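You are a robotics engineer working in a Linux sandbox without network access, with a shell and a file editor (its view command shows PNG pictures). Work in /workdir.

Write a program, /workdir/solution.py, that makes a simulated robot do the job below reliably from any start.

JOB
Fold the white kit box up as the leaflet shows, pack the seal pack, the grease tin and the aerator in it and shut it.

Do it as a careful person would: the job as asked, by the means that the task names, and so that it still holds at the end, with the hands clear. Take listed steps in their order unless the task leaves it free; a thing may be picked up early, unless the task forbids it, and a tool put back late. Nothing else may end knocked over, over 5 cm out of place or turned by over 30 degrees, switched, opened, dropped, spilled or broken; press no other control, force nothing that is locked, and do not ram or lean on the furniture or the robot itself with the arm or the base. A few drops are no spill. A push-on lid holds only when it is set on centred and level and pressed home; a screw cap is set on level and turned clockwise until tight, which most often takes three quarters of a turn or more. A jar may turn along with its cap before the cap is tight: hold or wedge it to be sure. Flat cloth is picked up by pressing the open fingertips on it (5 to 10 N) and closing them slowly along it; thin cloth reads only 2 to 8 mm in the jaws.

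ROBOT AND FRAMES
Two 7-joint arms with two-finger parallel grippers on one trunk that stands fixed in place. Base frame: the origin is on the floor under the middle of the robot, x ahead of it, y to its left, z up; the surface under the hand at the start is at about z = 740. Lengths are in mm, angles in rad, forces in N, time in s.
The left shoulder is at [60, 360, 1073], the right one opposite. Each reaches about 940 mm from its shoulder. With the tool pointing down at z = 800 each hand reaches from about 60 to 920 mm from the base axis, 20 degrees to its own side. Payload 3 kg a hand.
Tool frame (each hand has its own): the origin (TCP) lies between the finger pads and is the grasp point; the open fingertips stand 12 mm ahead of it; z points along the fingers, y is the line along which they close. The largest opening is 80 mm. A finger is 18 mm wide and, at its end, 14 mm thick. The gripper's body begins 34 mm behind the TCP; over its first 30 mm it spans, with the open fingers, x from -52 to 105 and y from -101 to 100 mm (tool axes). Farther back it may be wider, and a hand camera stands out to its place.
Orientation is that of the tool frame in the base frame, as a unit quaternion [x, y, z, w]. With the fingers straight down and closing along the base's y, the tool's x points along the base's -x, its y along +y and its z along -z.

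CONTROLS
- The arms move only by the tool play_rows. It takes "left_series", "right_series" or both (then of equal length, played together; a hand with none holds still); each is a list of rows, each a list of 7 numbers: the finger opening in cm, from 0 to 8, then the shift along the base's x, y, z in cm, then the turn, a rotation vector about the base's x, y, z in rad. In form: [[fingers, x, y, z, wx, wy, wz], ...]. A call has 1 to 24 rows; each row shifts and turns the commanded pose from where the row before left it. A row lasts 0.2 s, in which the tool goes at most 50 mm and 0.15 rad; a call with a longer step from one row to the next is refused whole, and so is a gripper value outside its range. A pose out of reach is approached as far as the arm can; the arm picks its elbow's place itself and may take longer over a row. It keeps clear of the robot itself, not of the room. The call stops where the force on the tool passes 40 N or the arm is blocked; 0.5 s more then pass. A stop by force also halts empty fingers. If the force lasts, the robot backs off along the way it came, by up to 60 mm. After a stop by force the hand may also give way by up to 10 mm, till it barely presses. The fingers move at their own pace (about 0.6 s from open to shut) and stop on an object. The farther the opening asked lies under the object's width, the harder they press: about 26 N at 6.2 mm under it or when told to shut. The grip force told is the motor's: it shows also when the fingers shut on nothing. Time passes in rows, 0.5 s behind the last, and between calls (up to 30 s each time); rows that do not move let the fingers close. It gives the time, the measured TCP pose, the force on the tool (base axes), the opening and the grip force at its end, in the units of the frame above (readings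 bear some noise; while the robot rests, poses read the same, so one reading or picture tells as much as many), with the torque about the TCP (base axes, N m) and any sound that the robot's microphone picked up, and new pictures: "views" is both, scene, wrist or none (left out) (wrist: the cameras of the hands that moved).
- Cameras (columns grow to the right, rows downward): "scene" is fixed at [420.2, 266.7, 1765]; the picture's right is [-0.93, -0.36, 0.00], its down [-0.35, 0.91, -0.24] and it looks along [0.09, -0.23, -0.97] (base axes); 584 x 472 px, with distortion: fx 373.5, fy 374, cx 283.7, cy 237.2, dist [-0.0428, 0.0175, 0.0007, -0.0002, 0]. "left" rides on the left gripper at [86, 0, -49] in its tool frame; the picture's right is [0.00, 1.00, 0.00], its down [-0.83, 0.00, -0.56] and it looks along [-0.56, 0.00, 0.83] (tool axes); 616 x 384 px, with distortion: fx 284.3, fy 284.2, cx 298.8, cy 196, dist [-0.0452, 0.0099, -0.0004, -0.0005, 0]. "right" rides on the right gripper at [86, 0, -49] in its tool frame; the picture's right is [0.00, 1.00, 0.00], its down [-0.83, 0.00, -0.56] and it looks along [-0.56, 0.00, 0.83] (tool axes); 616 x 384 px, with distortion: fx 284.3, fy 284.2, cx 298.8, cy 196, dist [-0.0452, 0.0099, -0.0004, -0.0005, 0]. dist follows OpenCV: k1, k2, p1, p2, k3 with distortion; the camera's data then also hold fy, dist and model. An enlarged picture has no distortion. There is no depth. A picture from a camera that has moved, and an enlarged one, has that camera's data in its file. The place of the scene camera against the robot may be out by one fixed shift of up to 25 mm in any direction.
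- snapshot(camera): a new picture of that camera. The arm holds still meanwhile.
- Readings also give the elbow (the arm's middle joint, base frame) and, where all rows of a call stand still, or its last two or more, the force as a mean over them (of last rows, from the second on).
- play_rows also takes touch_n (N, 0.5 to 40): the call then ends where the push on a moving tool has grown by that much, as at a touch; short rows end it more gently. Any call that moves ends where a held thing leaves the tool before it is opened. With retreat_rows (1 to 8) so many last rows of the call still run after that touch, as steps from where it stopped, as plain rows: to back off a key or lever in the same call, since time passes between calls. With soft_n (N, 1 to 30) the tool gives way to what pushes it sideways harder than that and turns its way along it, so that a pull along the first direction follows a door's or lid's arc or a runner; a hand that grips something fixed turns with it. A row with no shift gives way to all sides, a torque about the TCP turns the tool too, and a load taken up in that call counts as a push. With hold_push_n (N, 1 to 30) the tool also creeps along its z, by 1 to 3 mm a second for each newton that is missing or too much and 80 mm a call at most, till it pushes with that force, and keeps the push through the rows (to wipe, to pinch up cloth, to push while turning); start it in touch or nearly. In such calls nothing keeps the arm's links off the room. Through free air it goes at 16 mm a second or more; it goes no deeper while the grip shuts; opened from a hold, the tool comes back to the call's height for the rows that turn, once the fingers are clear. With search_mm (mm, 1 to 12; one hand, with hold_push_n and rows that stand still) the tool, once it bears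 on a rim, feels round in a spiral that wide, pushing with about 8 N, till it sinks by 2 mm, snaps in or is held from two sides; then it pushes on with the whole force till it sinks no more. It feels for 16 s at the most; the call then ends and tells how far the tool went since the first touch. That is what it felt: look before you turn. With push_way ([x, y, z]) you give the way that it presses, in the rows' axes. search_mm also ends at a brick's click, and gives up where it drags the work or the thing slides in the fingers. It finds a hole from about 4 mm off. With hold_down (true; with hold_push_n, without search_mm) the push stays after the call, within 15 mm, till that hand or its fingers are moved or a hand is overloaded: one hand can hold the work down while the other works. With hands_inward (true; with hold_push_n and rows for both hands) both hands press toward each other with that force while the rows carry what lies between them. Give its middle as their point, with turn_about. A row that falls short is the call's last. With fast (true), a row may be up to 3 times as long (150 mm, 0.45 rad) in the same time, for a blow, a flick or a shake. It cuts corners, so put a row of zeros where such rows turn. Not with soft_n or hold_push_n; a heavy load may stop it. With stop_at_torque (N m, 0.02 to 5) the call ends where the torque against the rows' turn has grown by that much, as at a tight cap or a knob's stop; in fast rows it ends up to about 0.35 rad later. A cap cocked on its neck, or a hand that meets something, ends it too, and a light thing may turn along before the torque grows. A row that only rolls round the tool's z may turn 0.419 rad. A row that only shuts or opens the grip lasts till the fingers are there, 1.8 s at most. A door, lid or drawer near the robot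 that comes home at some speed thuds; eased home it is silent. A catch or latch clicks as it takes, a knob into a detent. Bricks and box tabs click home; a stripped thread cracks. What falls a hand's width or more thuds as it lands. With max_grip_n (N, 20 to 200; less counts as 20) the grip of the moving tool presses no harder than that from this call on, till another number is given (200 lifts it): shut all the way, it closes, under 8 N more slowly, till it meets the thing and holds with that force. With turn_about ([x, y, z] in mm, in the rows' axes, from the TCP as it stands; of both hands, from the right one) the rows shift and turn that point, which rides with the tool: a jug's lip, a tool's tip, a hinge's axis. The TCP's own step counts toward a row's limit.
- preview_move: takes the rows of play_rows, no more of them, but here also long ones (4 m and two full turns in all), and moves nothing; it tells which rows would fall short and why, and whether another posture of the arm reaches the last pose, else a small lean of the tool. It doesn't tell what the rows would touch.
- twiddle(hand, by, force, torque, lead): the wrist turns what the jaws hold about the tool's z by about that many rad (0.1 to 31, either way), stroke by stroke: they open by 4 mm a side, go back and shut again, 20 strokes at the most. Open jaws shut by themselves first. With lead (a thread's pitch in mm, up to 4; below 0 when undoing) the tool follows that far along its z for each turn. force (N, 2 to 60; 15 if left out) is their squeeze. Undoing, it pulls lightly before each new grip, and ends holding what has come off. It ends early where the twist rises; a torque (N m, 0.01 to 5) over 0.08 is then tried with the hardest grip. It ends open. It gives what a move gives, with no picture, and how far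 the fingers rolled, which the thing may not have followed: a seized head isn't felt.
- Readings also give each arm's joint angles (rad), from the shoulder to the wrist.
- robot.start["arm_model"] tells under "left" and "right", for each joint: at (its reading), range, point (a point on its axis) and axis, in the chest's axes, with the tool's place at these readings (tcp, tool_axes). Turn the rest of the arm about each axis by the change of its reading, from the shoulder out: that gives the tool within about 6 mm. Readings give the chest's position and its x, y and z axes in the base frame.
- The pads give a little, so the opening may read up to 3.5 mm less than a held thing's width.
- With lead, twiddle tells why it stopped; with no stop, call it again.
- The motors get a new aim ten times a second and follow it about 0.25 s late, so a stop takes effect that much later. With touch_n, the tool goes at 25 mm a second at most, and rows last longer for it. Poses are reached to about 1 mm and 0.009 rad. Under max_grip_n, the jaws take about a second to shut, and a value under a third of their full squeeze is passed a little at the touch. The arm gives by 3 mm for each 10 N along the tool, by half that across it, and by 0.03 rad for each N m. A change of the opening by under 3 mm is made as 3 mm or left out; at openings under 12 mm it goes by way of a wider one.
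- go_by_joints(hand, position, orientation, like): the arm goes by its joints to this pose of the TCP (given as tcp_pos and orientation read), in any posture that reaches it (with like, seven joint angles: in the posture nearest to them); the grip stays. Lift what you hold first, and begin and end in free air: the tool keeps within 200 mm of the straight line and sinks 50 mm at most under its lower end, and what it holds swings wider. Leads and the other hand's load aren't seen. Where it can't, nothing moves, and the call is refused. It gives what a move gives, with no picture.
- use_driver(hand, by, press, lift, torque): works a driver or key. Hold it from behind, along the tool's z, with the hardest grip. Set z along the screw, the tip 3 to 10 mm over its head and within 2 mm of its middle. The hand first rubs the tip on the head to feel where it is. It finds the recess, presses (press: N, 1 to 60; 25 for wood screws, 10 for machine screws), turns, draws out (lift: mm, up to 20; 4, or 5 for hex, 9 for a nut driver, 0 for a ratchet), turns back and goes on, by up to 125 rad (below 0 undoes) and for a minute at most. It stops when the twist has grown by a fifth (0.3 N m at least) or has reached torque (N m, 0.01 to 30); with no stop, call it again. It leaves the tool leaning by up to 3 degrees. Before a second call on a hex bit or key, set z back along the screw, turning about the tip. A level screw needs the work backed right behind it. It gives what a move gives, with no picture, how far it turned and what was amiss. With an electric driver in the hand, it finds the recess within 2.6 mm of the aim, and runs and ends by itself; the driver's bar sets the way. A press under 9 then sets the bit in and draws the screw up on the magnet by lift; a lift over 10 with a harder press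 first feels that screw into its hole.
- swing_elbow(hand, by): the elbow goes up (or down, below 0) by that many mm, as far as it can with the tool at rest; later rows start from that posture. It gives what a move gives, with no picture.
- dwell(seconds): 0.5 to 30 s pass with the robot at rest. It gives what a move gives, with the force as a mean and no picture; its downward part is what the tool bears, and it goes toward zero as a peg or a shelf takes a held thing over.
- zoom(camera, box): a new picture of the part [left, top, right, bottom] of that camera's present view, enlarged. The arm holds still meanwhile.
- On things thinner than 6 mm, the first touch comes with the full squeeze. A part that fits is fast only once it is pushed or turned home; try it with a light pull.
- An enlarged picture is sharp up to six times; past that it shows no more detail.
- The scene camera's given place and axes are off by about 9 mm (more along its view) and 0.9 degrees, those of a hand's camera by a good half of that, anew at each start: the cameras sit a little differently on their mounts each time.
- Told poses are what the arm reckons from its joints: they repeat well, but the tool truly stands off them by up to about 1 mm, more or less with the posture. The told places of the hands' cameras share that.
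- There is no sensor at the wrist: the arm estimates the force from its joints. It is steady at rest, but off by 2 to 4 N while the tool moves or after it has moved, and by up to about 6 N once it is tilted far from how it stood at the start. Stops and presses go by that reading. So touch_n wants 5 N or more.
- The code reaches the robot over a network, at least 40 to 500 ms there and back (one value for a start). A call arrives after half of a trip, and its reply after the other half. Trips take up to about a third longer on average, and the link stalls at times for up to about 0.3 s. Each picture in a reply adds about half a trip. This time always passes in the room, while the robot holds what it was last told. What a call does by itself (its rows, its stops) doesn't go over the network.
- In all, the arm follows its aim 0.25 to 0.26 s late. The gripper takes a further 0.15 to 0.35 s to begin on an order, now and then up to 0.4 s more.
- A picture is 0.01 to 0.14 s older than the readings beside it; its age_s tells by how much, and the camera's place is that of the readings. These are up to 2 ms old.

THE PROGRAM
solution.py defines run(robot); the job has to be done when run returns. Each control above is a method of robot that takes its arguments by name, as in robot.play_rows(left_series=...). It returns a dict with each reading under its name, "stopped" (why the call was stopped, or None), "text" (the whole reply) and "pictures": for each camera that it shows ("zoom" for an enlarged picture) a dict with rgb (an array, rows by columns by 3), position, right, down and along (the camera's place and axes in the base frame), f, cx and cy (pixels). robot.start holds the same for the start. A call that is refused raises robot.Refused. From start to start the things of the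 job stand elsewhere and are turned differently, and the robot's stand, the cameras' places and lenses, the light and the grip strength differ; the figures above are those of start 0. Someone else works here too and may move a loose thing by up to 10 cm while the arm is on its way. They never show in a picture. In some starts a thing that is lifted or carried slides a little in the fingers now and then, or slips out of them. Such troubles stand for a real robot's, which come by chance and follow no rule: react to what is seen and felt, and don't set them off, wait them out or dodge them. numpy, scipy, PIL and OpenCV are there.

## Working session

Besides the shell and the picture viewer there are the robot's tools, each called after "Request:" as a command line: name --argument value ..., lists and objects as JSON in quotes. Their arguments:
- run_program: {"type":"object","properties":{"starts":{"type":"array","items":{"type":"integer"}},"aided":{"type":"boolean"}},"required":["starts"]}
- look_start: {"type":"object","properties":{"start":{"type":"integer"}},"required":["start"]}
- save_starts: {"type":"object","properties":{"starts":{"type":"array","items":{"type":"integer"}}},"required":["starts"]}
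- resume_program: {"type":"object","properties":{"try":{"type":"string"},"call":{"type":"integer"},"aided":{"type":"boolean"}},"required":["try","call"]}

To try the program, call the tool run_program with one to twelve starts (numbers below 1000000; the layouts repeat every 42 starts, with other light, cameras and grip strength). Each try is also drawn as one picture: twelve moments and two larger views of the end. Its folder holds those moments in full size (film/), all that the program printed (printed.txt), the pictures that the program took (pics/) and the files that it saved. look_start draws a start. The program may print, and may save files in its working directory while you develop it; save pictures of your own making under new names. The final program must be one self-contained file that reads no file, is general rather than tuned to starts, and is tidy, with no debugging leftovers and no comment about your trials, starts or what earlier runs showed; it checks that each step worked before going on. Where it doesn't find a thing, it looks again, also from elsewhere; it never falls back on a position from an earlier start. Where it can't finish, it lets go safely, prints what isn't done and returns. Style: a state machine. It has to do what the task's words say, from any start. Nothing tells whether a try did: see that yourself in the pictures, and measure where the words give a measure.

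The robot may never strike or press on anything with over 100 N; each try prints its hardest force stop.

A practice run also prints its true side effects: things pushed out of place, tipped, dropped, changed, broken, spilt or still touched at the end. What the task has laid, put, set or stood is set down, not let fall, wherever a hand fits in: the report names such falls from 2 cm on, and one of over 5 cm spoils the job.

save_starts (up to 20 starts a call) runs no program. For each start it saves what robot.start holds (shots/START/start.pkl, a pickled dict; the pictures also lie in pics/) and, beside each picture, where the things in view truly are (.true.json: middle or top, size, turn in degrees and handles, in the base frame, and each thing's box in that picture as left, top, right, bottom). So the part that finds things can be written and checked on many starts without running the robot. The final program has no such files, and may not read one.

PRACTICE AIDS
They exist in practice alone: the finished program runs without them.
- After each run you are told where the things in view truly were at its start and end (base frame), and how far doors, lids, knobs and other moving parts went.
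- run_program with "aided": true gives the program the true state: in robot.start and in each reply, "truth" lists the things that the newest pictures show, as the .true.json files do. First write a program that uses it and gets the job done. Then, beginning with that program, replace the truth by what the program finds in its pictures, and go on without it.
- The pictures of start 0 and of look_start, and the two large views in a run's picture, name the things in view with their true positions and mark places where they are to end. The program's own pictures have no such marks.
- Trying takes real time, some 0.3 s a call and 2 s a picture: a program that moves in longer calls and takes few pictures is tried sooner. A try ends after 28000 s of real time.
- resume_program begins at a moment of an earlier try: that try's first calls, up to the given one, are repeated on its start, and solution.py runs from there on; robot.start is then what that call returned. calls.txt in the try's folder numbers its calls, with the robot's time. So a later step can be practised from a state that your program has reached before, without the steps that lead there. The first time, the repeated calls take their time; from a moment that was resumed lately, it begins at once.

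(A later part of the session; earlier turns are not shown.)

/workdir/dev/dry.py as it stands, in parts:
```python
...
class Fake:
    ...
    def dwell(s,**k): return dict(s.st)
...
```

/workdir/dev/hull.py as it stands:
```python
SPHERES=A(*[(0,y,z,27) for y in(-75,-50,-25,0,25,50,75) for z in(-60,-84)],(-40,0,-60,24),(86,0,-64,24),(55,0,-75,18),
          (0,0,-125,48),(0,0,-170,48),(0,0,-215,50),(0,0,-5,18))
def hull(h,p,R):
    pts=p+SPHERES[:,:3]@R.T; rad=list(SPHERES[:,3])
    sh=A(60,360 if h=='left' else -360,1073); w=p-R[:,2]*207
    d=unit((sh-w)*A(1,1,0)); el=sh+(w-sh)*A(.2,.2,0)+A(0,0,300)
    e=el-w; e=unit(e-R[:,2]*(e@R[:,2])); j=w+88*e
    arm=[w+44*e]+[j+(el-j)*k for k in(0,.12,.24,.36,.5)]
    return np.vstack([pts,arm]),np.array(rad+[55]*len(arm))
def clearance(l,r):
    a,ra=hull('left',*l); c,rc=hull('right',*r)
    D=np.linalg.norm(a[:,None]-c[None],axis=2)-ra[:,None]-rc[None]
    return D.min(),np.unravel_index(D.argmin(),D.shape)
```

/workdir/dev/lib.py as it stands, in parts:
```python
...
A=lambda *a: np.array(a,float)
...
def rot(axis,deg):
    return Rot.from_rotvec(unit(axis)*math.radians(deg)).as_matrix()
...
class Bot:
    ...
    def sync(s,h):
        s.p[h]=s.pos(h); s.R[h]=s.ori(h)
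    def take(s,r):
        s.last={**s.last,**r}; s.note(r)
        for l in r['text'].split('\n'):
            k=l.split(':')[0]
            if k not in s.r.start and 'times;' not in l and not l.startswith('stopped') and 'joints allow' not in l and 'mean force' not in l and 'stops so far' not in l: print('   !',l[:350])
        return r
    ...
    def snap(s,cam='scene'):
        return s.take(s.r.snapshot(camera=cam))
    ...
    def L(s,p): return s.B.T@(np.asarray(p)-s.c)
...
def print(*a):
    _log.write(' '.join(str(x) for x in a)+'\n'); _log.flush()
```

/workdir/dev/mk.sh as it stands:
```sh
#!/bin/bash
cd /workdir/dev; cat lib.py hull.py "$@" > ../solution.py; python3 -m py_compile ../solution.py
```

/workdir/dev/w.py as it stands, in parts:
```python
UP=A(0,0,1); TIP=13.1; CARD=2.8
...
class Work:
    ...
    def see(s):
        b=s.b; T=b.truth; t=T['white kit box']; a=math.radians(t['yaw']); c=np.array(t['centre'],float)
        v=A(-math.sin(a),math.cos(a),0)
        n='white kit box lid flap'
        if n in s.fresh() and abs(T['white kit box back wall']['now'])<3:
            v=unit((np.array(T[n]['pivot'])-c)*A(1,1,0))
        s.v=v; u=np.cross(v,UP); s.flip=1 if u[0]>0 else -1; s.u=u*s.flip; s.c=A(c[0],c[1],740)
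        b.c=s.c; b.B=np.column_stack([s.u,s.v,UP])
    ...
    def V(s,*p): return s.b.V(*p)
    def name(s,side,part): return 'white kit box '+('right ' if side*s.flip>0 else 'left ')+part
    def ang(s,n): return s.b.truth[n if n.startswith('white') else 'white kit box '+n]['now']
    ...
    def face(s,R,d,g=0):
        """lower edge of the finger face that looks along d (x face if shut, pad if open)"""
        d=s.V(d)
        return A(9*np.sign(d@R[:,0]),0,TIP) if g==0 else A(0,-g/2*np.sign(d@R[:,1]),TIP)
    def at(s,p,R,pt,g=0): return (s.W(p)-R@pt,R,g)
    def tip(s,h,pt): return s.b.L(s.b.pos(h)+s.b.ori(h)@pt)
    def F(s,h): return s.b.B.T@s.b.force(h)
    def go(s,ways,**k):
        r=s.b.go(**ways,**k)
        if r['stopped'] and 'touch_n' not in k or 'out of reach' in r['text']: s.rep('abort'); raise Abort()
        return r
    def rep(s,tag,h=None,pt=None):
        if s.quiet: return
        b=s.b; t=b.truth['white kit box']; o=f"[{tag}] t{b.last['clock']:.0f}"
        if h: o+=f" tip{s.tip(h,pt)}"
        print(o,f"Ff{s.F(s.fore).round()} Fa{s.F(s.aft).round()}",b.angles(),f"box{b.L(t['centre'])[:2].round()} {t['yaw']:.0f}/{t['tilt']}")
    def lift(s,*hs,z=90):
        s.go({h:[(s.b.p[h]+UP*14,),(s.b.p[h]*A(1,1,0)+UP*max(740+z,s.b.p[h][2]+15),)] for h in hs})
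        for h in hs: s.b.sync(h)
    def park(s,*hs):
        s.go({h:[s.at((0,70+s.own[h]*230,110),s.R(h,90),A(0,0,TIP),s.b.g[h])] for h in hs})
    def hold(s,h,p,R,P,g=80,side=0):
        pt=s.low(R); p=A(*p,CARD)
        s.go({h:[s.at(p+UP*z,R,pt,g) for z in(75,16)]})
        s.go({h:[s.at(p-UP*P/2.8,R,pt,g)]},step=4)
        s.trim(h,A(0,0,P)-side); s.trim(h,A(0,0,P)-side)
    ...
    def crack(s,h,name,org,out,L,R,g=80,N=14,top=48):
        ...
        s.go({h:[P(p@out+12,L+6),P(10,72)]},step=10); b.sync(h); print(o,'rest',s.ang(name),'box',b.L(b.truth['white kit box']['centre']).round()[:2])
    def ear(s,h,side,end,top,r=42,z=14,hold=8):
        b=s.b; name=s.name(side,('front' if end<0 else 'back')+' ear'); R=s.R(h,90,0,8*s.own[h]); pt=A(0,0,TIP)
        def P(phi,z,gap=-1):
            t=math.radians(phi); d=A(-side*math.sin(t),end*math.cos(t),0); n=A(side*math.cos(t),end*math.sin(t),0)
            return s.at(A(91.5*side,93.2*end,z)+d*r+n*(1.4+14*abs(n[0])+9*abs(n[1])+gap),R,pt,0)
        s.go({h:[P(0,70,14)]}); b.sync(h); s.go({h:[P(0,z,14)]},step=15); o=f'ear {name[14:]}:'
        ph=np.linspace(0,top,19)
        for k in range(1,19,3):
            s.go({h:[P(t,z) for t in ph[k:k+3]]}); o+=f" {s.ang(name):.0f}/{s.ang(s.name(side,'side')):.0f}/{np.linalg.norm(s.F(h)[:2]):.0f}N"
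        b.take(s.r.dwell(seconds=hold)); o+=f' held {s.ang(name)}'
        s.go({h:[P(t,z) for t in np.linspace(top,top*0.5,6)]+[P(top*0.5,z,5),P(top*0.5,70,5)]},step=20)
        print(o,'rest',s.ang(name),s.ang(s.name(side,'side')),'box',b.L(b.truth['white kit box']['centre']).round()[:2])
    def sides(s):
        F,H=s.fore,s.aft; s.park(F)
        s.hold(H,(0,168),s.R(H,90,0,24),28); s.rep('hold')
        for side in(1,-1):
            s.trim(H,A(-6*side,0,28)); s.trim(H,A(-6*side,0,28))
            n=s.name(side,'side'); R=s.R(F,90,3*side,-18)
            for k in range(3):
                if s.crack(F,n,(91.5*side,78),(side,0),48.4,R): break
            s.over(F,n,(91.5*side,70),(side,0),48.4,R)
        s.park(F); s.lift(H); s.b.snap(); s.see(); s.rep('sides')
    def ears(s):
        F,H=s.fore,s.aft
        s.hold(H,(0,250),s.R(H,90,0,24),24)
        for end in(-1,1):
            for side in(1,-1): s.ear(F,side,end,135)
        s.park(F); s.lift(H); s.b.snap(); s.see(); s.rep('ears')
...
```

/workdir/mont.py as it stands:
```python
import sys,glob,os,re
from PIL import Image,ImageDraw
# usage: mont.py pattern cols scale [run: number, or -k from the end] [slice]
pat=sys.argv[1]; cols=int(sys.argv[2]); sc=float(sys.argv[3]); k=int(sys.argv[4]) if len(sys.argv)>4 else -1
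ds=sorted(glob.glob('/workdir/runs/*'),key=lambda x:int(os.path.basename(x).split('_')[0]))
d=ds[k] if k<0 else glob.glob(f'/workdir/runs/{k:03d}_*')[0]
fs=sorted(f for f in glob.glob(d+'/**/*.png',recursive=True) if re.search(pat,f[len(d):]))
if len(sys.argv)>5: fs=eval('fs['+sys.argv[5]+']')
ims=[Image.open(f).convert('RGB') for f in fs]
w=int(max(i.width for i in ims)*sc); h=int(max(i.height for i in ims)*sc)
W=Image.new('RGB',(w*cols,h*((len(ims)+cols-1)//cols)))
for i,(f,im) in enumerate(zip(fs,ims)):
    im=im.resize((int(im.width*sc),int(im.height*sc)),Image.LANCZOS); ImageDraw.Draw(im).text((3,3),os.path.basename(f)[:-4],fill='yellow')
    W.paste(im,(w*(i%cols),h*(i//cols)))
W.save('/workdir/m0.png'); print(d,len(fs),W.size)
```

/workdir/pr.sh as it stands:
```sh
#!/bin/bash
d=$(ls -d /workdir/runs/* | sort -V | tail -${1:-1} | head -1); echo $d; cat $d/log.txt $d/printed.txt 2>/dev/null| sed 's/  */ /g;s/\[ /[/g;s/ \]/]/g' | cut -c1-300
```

Request:
run_program --starts '[24]' --aided true

```text
start 24: the program ran to its end; ended at 215 s after 103 calls; force stops 0; side effects: none; picture: runs/041_start24/film.png
truly, at the start (base frame, mm): white kit box middle [580.0, 10.0, 741.0], turned 176.0 degrees; seal pack middle [757.0, 238.0, 750.0], turned 52.0 degrees; white kit box inside top [580.0, 8.0, 743.0], turned 176.0 degrees; grease tin middle [816.0, 340.0, 750.0], turned -145.0 degrees; aerator middle [653.0, -572.0, 749.0], turned 133.0 degrees; white kit box left lid wing middle [667.0, -237.0, 741.0], turned to 0.0 degrees (shut 90.0, open 0.0); white kit box lid middle [561.0, -226.0, 741.0], turned to 0.0 degrees (shut 90.0, open 0.0); white kit box inner wall middle [594.0, 184.0, 741.0], turned to 0.0 degrees (shut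 90.0, open 0.0); white kit box wall top middle [591.0, 157.0, 741.0], turned to -0.0 degrees (shut 90.0, open 0.0); white kit box lid flap middle [553.0, -336.0, 741.0], turned to 0.0 degrees (shut 90.0, open 0.0); white kit box front wall middle [589.0, 130.0, 741.0], turned to -0.0 degrees (shut 90.0, open 0.0); white kit box back wall middle [570.0, -111.0, 741.0], turned to -0.0 degrees (shut 90.0, open 0.0); white kit box right front ear middle [474.0, 141.0, 741.0], turned to -0.0 degrees (shut 90.0, open 0.0); white kit box left back ear middle [686.0, -119.0, 741.0], turned to 0.0 degrees (shut 90.0, open 0.0); white kit box right lid wing middle [456.0, -221.0, 741.0], turned to 0.0 degrees (shut 90.0, open 0.0); white kit box left front ear middle [705.0, 123.0, 741.0], turned to -0.0 degrees (shut 90.0, open 0.0)
truly, at the end (base frame, mm): white kit box middle [497.0, 39.0, 742.0], turned -170.0 degrees; seal pack middle [757.0, 238.0, 750.0], turned 52.0 degrees; white kit box inside top [497.0, 37.0, 743.0], turned -170.0 degrees; grease tin middle [816.0, 340.0, 750.0], turned -145.0 degrees; aerator middle [653.0, -572.0, 749.0], turned 133.0 degrees; white kit box lid middle [537.0, -194.0, 741.0], turned to 0.0 degrees (shut 90.0, open 0.0); white kit box left front ear middle [550.0, 147.0, 773.0], turned to 82.3 degrees (shut 90.0, open 0.0); white kit box left lid wing middle [642.0, -179.0, 742.0], turned to 0.1 degrees (shut 90.0, open 0.0); white kit box lid flap middle [556.0, -303.0, 742.0], turned to 0.1 degrees (shut 90.0, open 0.0); white kit box right lid wing middle [433.0, -215.0, 742.0], turned to 0.1 degrees (shut 90.0, open 0.0); white kit box wall top middle [472.0, 185.0, 742.0], turned to 0.8 degrees (shut 90.0, open 0.0); white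 kit box inner wall middle [467.0, 211.0, 742.0], turned to 1.0 degrees (shut 90.0, open 0.0); white kit box front wall middle [476.0, 158.0, 742.0], turned to 0.0 degrees (shut 90.0, open 0.0); white kit box back wall middle [517.0, -80.0, 742.0], turned to -0.0 degrees (shut 90.0, open 0.0); white kit box left back ear middle [587.0, -49.0, 772.0], turned to 71.7 degrees (shut 90.0, open 0.0); white kit box left side middle [594.0, 56.0, 765.0], turned to 72.3 degrees (shut 90.0, open 0.0)
truly, parts that move: white kit box left lid wing turns from 90 (shut) to 0 (open) degrees: 0 at the start, 0 to 0.1 on the way, 0.1 at the end; white kit box lid turns from 90 (shut) to 0 (open) degrees: 0 at the start, 0 to 4.4 on the way, 0 at the end; white kit box inner wall turns from 90 (shut) to 0 (open) degrees: 0 at the start, 0 to 1.7 on the way, 1 at the end; white kit box wall top turns from 90 (shut) to 0 (open) degrees: -0 at the start, -0 to 2.4 on the way, 0.8 at the end; white kit box lid flap turns from 90 (shut) to 0 (open) degrees: 0 at the start, 0 to 0.1 on the way, 0.1 at the end; white kit box front wall turns from 90 (shut) to 0 (open) degrees: -0 at the start, -5.1 to 0.2 on the way, 0 at the end; white kit box back wall turns from 90 (shut) to 0 (open) degrees: -0 at the start, -1.6 to 2.7 on the way, -0 at the end; white kit box right front ear turns from 90 (shut) to 0 (open) degrees: -0 at the start, -11.2 to 147.4 on the way, 86.7 at the end
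```

```bash
cd /workdir; ./pr.sh
```

```text
/workdir/runs/041_start24
[on] t6 Ff[0. -1. 4.] Fa[-4. -0. 6.] box[0. 0.] 176/0
[moved] t8 Ff[3. 2. 3.] Fa[0. 2. 4.] box[-24. -33.] 178/0
 ! taken
at [558. 45. 740.] [1. -0. -0.] want [550. 50. 740.]
[hold] t17 Ff[0. 0. 1.] Fa[-0. -0. 27.] box[0. 0.] 178/0
crack left side: down -0.1 push 46.2,0.0 F[13. 1. 1.] | 10/N12/z-3 16/N11/z-4 16/N-1/z-2 rest 15.5 box [-5. -1.]
crack left side: down -0.2 push 42.9,-0.1 F[5. -0. 3.] | 25/N3/z-4 35/N5/z-3 56/N3/z-2 rest 29.2 box [-4. -1.]
over left side: 47[5. 2. 1.] 86[4. 2. 1.] 122[3. 1. 5.] 136[5. 1. 9.] held 138.6 rest 81.8 box [-4. -1.]
crack right side: down -1.7 push 48.0,-1.9 F[-18. -2. 10.] | 6/N12/z-3 10/N13/z-4 39/N14/z4 rest 18.4 box [5. 2.]
over right side: 40[-11. 0. 3.] 87[-5. 2. 2.] 125[-3. 1. 7.] 138[-6. -2. 14.] held 141.4 rest 83.5 box [4. 2.]
 ! taken
[sides] t109 Ff[0. 0. 1.] Fa[-2. 2. 1.] rfe=-1 lbe=-1 lfe=-1 ls=82 rs=84 rbe=-1 box[0. 0.] 178/0
ear left front ear: 20/102/4N 34/100/7N 65/92/2N 91/82/2N 116/82/1N 139/79/2N held 139.6 rest 82.5 78.8 box [-5. 0.]
ear right front ear: 20/102/3N 25/104/10N 56/92/2N 87/86/1N 126/84/3N 147/76/1N held 147.1 rest 86.9 76.1 box [11. 5.]
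ear left back ear: 3/92/19N 3/92/25N 3/92/23N 58/92/15N 112/86/12N 124/74/19N held 124.2 rest 71.7 72.3 box [-63. 5.]
ear right back ear: -1/74/1N -1/74/0N -1/74/0N -1/74/1N -1/74/2N -1/74/1N held -1.0 rest -1.0 73.7 box [-62. 5.]
 ! taken
[ears] t214 Ff[0. -1. 0.] Fa[0. 4. 2.] iw=1 wt=1 rfe=87 lbe=72 lfe=82 ls=72 rs=74 rbe=-1 box[0. 0.] -170/0
```

```bash
cd /workdir; python3 mont.py 'film/' 4 0.62; grep -h -E "held|155|15[0-9]" runs/03[01]_start16/log.txt | head -12 | cut -c1-200; grep -n dwell runs/041_start24/calls.txt | head -20 | tr '\n' ' '; grep -n snap runs/041_start24/calls.txt
```

```text
/workdir/runs/041_start24 12 (1584, 744)
held      t=74 piv -45.7,2.4 outer -15.5,15.6 hinge -11 g19.0 gf0.1 F[ 2.3 -1.1  9. ] T16 ANG 15.3
26:26 43.7 s dwell 34:34 64.2 s dwell 44:44 81.6 s dwell 52:52 101.9 s dwell 69:69 136.1 s dwell 79:79 159.6 s dwell 89:89 183.5 s dwell 99:99 207.0 s dwell 5:5 9.6 s snapshot
56:56 108.9 s snapshot
103:103 214.8 s snapshot
```

View /workdir/m0.png

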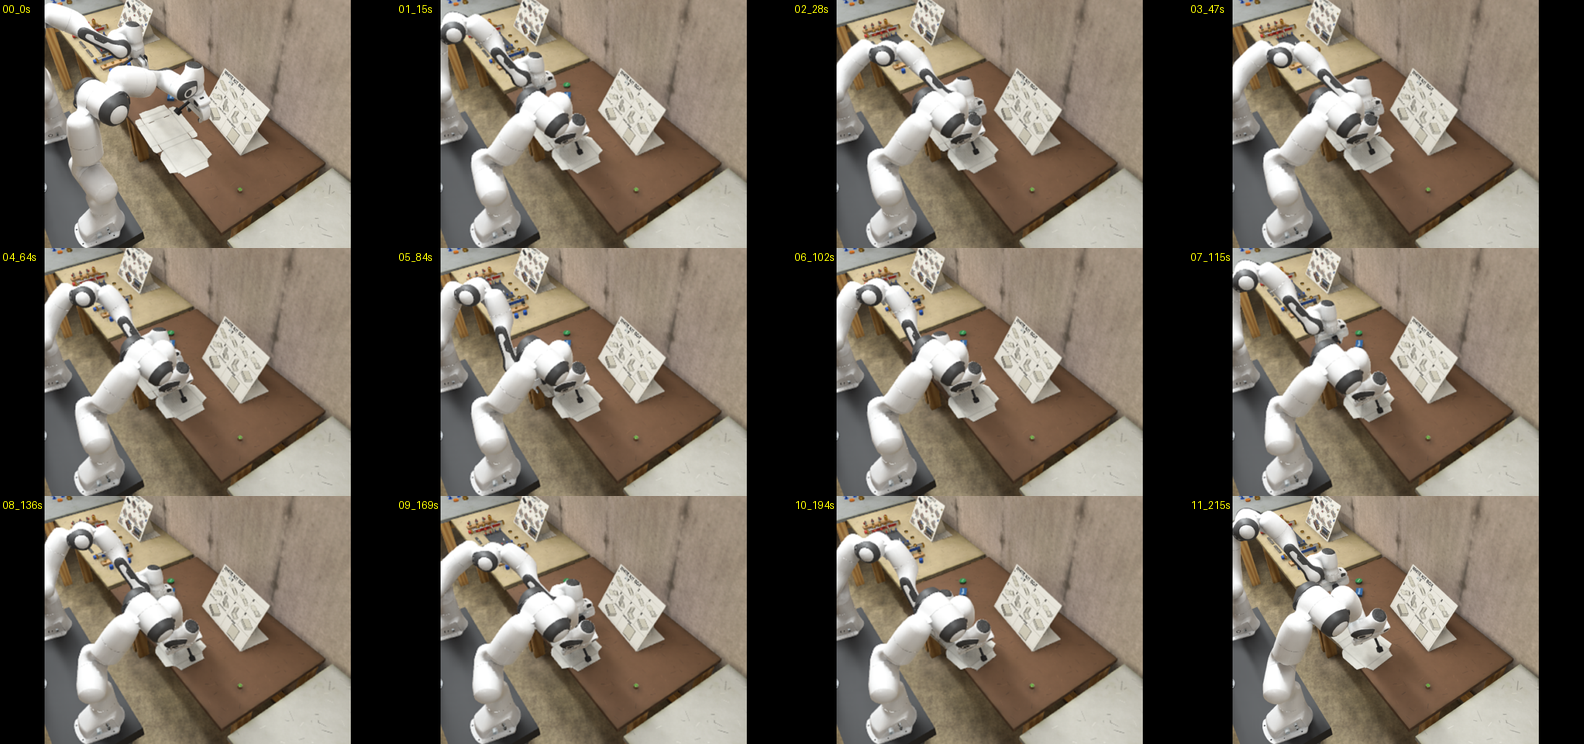

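```bash
cd /workdir; for d in runs/029* runs/030* runs/031* runs/032*; do echo $d; grep -E "1[2-5][0-9]" $d/log.txt | grep -E "(=|ANG )1[2-5][0-9]" | sed 's/  */ /g' | cut -c1-170 | head -12; done
```

```text
runs/029_start16
 rest 65.7 t=120 F[-0.4 -1.1] 3.3 65.7 1.4
to 130 t=123 F[-2.6 1. ] 5.4 122.4 6.5
 held 5 t=128 F[-2.3 0.9] 5.0 122.4 6.5
 rest 71.7 t=140 F[-1.5 -1.9] 3.3 71.7 1.5
to 130 t=142 F[-2.8 2.2] 5.0 123.0 5.9
runs/030_start16
runs/031_start16
runs/032_start16
```

```bash
cd /workdir/dev; python3 - <<'E'
s=open('w.py').read()
i=s.index('    def ear('); j=s.index('    def sides(')
s=s[:i]+'''    def ear(s,h,side,end,top,r=43,z=30,hold=8):
        b=s.b; name=s.name(side,('front' if end<0 else 'back')+' ear'); R0=s.R(h,90); pt=A(0,0,TIP)
        d0=s.V(0,end,0); ax=np.cross(d0,s.V(-side,0,0)); org=A(91.5*side,93.2*end,0)
        def P(phi,z,g):
            Q=rot(ax,phi); return s.at(org+UP*z+b.B.T@Q@d0*r,Q@R0,pt,g)
        s.go({h:[P(0,72,40)]}); b.sync(h); s.go({h:[P(0,z,40)]},step=15); s.go({h:[P(0,z,0)]}); o=f'ear {name[14:]}: g{b.last[h+"_finger_gap"]}'
        ph=np.linspace(0,top,25)
        for k in range(1,25,8):
            s.go({h:[P(t,z+1.5,0) for t in ph[k:k+8]]}); o+=f" {s.ang(name):.0f}/{s.ang(s.name(side,'side')):.0f}/{s.F(h).round()}"
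        b.take(s.r.dwell(seconds=hold)); o+=f' held {s.ang(name)}'
        back=top*0.6+3
        s.go({h:[P(t,z+1.5,0) for t in np.linspace(top,back,9)[1:]]}); s.go({h:[P(back,z+1.5,24)]}); s.go({h:[P(back,72,24)]},step=15,views='scene')
        print(o,'rest',s.ang(name),s.ang(s.name(side,'side')),'box',b.L(b.truth['white kit box']['centre']).round()[:2])
    def front(s):
        b=s.b; F,H=s.fore,s.aft; X=25; ch=lambda: '/'.join(f'{s.ang(n):.0f}' for n in('front wall','wall top','inner wall'))
        s.hold(H,(-50,65),s.R(H,0),28,g=0)
        R=s.R(F,0,0,-3.5)
        for k in range(3):
            ok=s.crack(F,'white kit box front wall',(X,-96.6),(0,-1),99.4,R,g=64,N=7,top=52); print(ch())
            if ok: break
        g=50
        def P(y,z,lean,g=50):
            R=s.R(F,0,0,-lean); return s.at((X,y,z),R,s.face(R,A(0,-1,0),g),g)
        def tipfor(q,n):
            sup=max((A(*c)@-n for c in((0,0),(11,0.5),(14,4))))
            return q+n*(1.4+sup-1.5)
        way=[]; a0=22
        for th in np.linspace(a0,90,12):
            t=math.radians(th); way.append(P(-96.6-99.4*math.cos(t)-15+1,99.4*math.sin(t)-17,(th-a0)/(90-a0)*15))
        s.go({F:[P(-230,40,0)]}); b.sync(F); s.go({F:[P(-218,20,0)]},step=15)
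        for k in range(0,12,4): s.go({F:way[k:k+4]}); print('up',ch(),s.F(F).round())
        way=[]
        for th in np.linspace(10,180,18):
            t=math.radians(th); d=A(math.sin(t),math.cos(t)); n=A(-math.cos(t),math.sin(t)); w=math.radians(min(th,90))
            q=A(-96.6,49.4)+6.9*A(math.sin(w),math.cos(w))+d*(27+7*min(1,th/120))
            if th<90: q=q+n*(1.4-1.5); p=q-A(11,0.5) if th>20 else q-A(14,2)
            else: p=q+n*(1.4-1.5)
            if th==90: p=q-A(5,0)
            gg=50 if th<=120 else max(8,p[0]+98+(180-th)/60*11)
            way.append(P(p[0],p[1],15*min(1,(180-th)/60),gg))
        for k in range(0,18,2):
            s.go({F:way[k:k+2]},step=3.5); print('roll',ch(),s.F(F).round(),b.last[F+'_finger_gap'],s.tip(F,A(0,0,TIP)).round())
            if k==8: s.lift(H); s.park(H)
        r=s.go({F:[(None,None,0)]},views='both'); print('pinch',ch(),b.last[F+'_finger_gap'],b.last[F+'_finger_force'])
        b.take(s.r.dwell(seconds=3)); s.go({F:[(None,None,40)]}); s.lift(F); s.park(F); b.snap(); s.rep('front')
'''+s[j:]
open('w.py','w').write(s)
E
cat > e21.py <<'E'
def main(w):
    w.b.snap(); w.see(); w.ears(); w.front()
E
./mk.sh w.py e21.py; python3 dry.py 24 10
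```

```text
calls 81
```

Request:
resume_program --try "041_start24" --call 56 --aided true

```text
start 24: the program ran to its end; ended at 311 s after 93 calls; force stops 0; side effects: none; picture: runs/042_start24/film.png
truly, at the start (base frame, mm): white kit box middle [580.0, 10.0, 741.0], turned 176.0 degrees; seal pack middle [757.0, 238.0, 750.0], turned 52.0 degrees; white kit box inside top [580.0, 8.0, 743.0], turned 176.0 degrees; grease tin middle [816.0, 340.0, 750.0], turned -145.0 degrees; aerator middle [653.0, -572.0, 749.0], turned 133.0 degrees; white kit box left lid wing middle [667.0, -237.0, 741.0], turned to 0.0 degrees (shut 90.0, open 0.0); white kit box lid middle [561.0, -226.0, 741.0], turned to 0.0 degrees (shut 90.0, open 0.0); white kit box inner wall middle [594.0, 184.0, 741.0], turned to 0.0 degrees (shut 90.0, open 0.0); white kit box wall top middle [591.0, 157.0, 741.0], turned to -0.0 degrees (shut 90.0, open 0.0); white kit box lid flap middle [553.0, -336.0, 741.0], turned to 0.0 degrees (shut 90.0, open 0.0); white kit box front wall middle [589.0, 130.0, 741.0], turned to -0.0 degrees (shut 90.0, open 0.0); white kit box back wall middle [570.0, -111.0, 741.0], turned to -0.0 degrees (shut 90.0, open 0.0); white kit box right front ear middle [474.0, 141.0, 741.0], turned to -0.0 degrees (shut 90.0, open 0.0); white kit box left back ear middle [686.0, -119.0, 741.0], turned to 0.0 degrees (shut 90.0, open 0.0); white kit box right lid wing middle [456.0, -221.0, 741.0], turned to 0.0 degrees (shut 90.0, open 0.0); white kit box left front ear middle [705.0, 123.0, 741.0], turned to -0.0 degrees (shut 90.0, open 0.0)
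truly, at the end (base frame, mm): white kit box middle [557.0, 41.0, 742.0], turned 177.0 degrees; seal pack middle [757.0, 238.0, 750.0], turned 52.0 degrees; white kit box inside top [557.0, 39.0, 743.0], turned 177.0 degrees; grease tin middle [816.0, 340.0, 750.0], turned -145.0 degrees; aerator middle [653.0, -572.0, 749.0], turned 133.0 degrees; white kit box inner wall middle [566.0, 216.0, 742.0], turned to -0.2 degrees (shut 90.0, open 0.0); white kit box wall top middle [565.0, 189.0, 742.0], turned to -0.4 degrees (shut 90.0, open 0.0); white kit box front wall middle [564.0, 162.0, 742.0], turned to 0.8 degrees (shut 90.0, open 0.0); white kit box left front ear middle [629.0, 137.0, 769.0], turned to 78.0 degrees (shut 90.0, open 0.0); white kit box lid flap middle [539.0, -306.0, 742.0], turned to 0.0 degrees (shut 90.0, open 0.0); white kit box right front ear middle [497.0, 143.0, 768.0], turned to 79.6 degrees (shut 90.0, open 0.0); white kit box lid middle [545.0, -195.0, 741.0], turned to 0.0 degrees (shut 90.0, open 0.0); white kit box left lid wing middle [650.0, -204.0, 742.0], turned to 0.1 degrees (shut 90.0, open 0.0); white kit box right lid wing middle [439.0, -192.0, 742.0], turned to 0.1 degrees (shut 90.0, open 0.0); white kit box right side middle [463.0, 46.0, 766.0], turned to 83.9 degrees (shut 90.0, open 0.0); white kit box left side middle [652.0, 36.0, 765.0], turned to 81.8 degrees (shut 90.0, open 0.0)
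truly, parts that move: white kit box left lid wing turns from 90 (shut) to 0 (open) degrees: 0 at the start, 0 to 0.1 on the way, 0.1 at the end; white kit box lid turns from 90 (shut) to 0 (open) degrees: 0 at the start, 0 to 4.4 on the way, 0 at the end; white kit box inner wall turns from 90 (shut) to 0 (open) degrees: 0 at the start, -0.2 to 10 on the way, -0.2 at the end; white kit box wall top turns from 90 (shut) to 0 (open) degrees: -0 at the start, -0.4 to 11 on the way, -0.4 at the end; white kit box lid flap turns from 90 (shut) to 0 (open) degrees: 0 at the start, 0 to 0 on the way, 0 at the end; white kit box front wall turns from 90 (shut) to 0 (open) degrees: -0 at the start, -0.1 to 11.5 on the way, 0.8 at the end; white kit box back wall turns from 90 (shut) to 0 (open) degrees: -0 at the start, -1.7 to 0.5 on the way, 0 at the end; white kit box right front ear turns from 90 (shut) to 0 (open) degrees: -0 at the start, -11.2 to 134.9 on the way, 79.6 at the end
```

```bash
cd /workdir; ./pr.sh
```

```text
/workdir/runs/042_start24
ear left front ear: g2.3 45/90/[1. 0. -1.] 90/90/[0. -1. -0.] 135/90/[0. 2. -1.] held 134.9 rest 79.7 82.0 box [0. 0.]
ear right front ear: g2.3 44/90/[-0. -1. 0.] 90/90/[-2. -4. 2.] 135/90/[-0. -5. 0.] held 134.9 rest 79.7 83.7 box [0. 0.]
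ear left back ear: g2.3 45/90/[2. 2. -1.] 90/90/[3. 2. -0.] 135/90/[3. 5. -1.] held 135.0 rest 79.8 82.1 box [-1. 0.]
ear right back ear: g2.3 45/90/[-4. 1. 1.] 90/90/[-2. 2. -1.] 135/90/[-0. 1. -2.] held 134.8 rest 79.7 83.9 box [-1. 0.]
[ears] t229 Ff[1. -0. 1.] Fa[-1. 1. 2.] bw=-1 lid=1 rbe=80 lbe=80 rfe=80 lfe=80 ls=82 rs=84 box[0. 0.] 178/0
crack front wall: down -0.0 push 101.6,-0.3 F[1. -14. 8.] | 5/N12/z-2 0/N0/z-3 rest 0.0 box [-1. 1.]
0/-0/0
crack front wall: down -0.3 push 98.5,-0.4 F[-3. -10. 7.] | 6/N8/z-1 0/N1/z0 rest 0.3 box [-1. 2.]
0/-0/-0
crack front wall: down 0.0 push 98.2,-0.4 F[-3. -10. 9.] | 6/N6/z-1 12/N6/z-1 1/N-1/z-2 rest 0.8 box [0. 1.]
1/-0/-0
up 1/-0/-0 [-0. -1. -1.]
up 1/-0/-0 [1. -1. 1.]
up 1/-0/-0 [-0. -1. 0.]
roll 1/-0/-0 [0. -2. 1.] 50.1 [25. -124. 74.]
roll 1/-0/-0 [-0. -1. 2.] 50.1 [25. -110. 71.]
roll 1/-0/-0 [0. -1. 2.] 50.1 [26. -101. 61.]
roll 1/-0/-0 [-0. -1. 0.] 50.1 [26. -95. 49.]
roll 1/-0/-0 [0. -1. 2.] 50.1 [26. -83. 38.]
roll 1/-0/-0 [-0. 0. 2.] 50.1 [25. -86. 26.]
roll 1/-0/-0 [0. -1. 1.] 37.3 [26. -88. 20.]
roll 1/-0/-0 [1. -1. -0.] 23.2 [25. -92. 17.]
roll 1/-0/-0 [0. -0. -1.] 8.5 [26. -96. 16.]
pinch 1/-0/-0 0.0 27.0
[front] t310 Ff[0. 0. 0.] Fa[-1. 1. 4.] rbe=78 lbe=80 fw=1 rfe=80 lfe=78 ls=82 rs=84 box[-1. 2.] 177/0
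```

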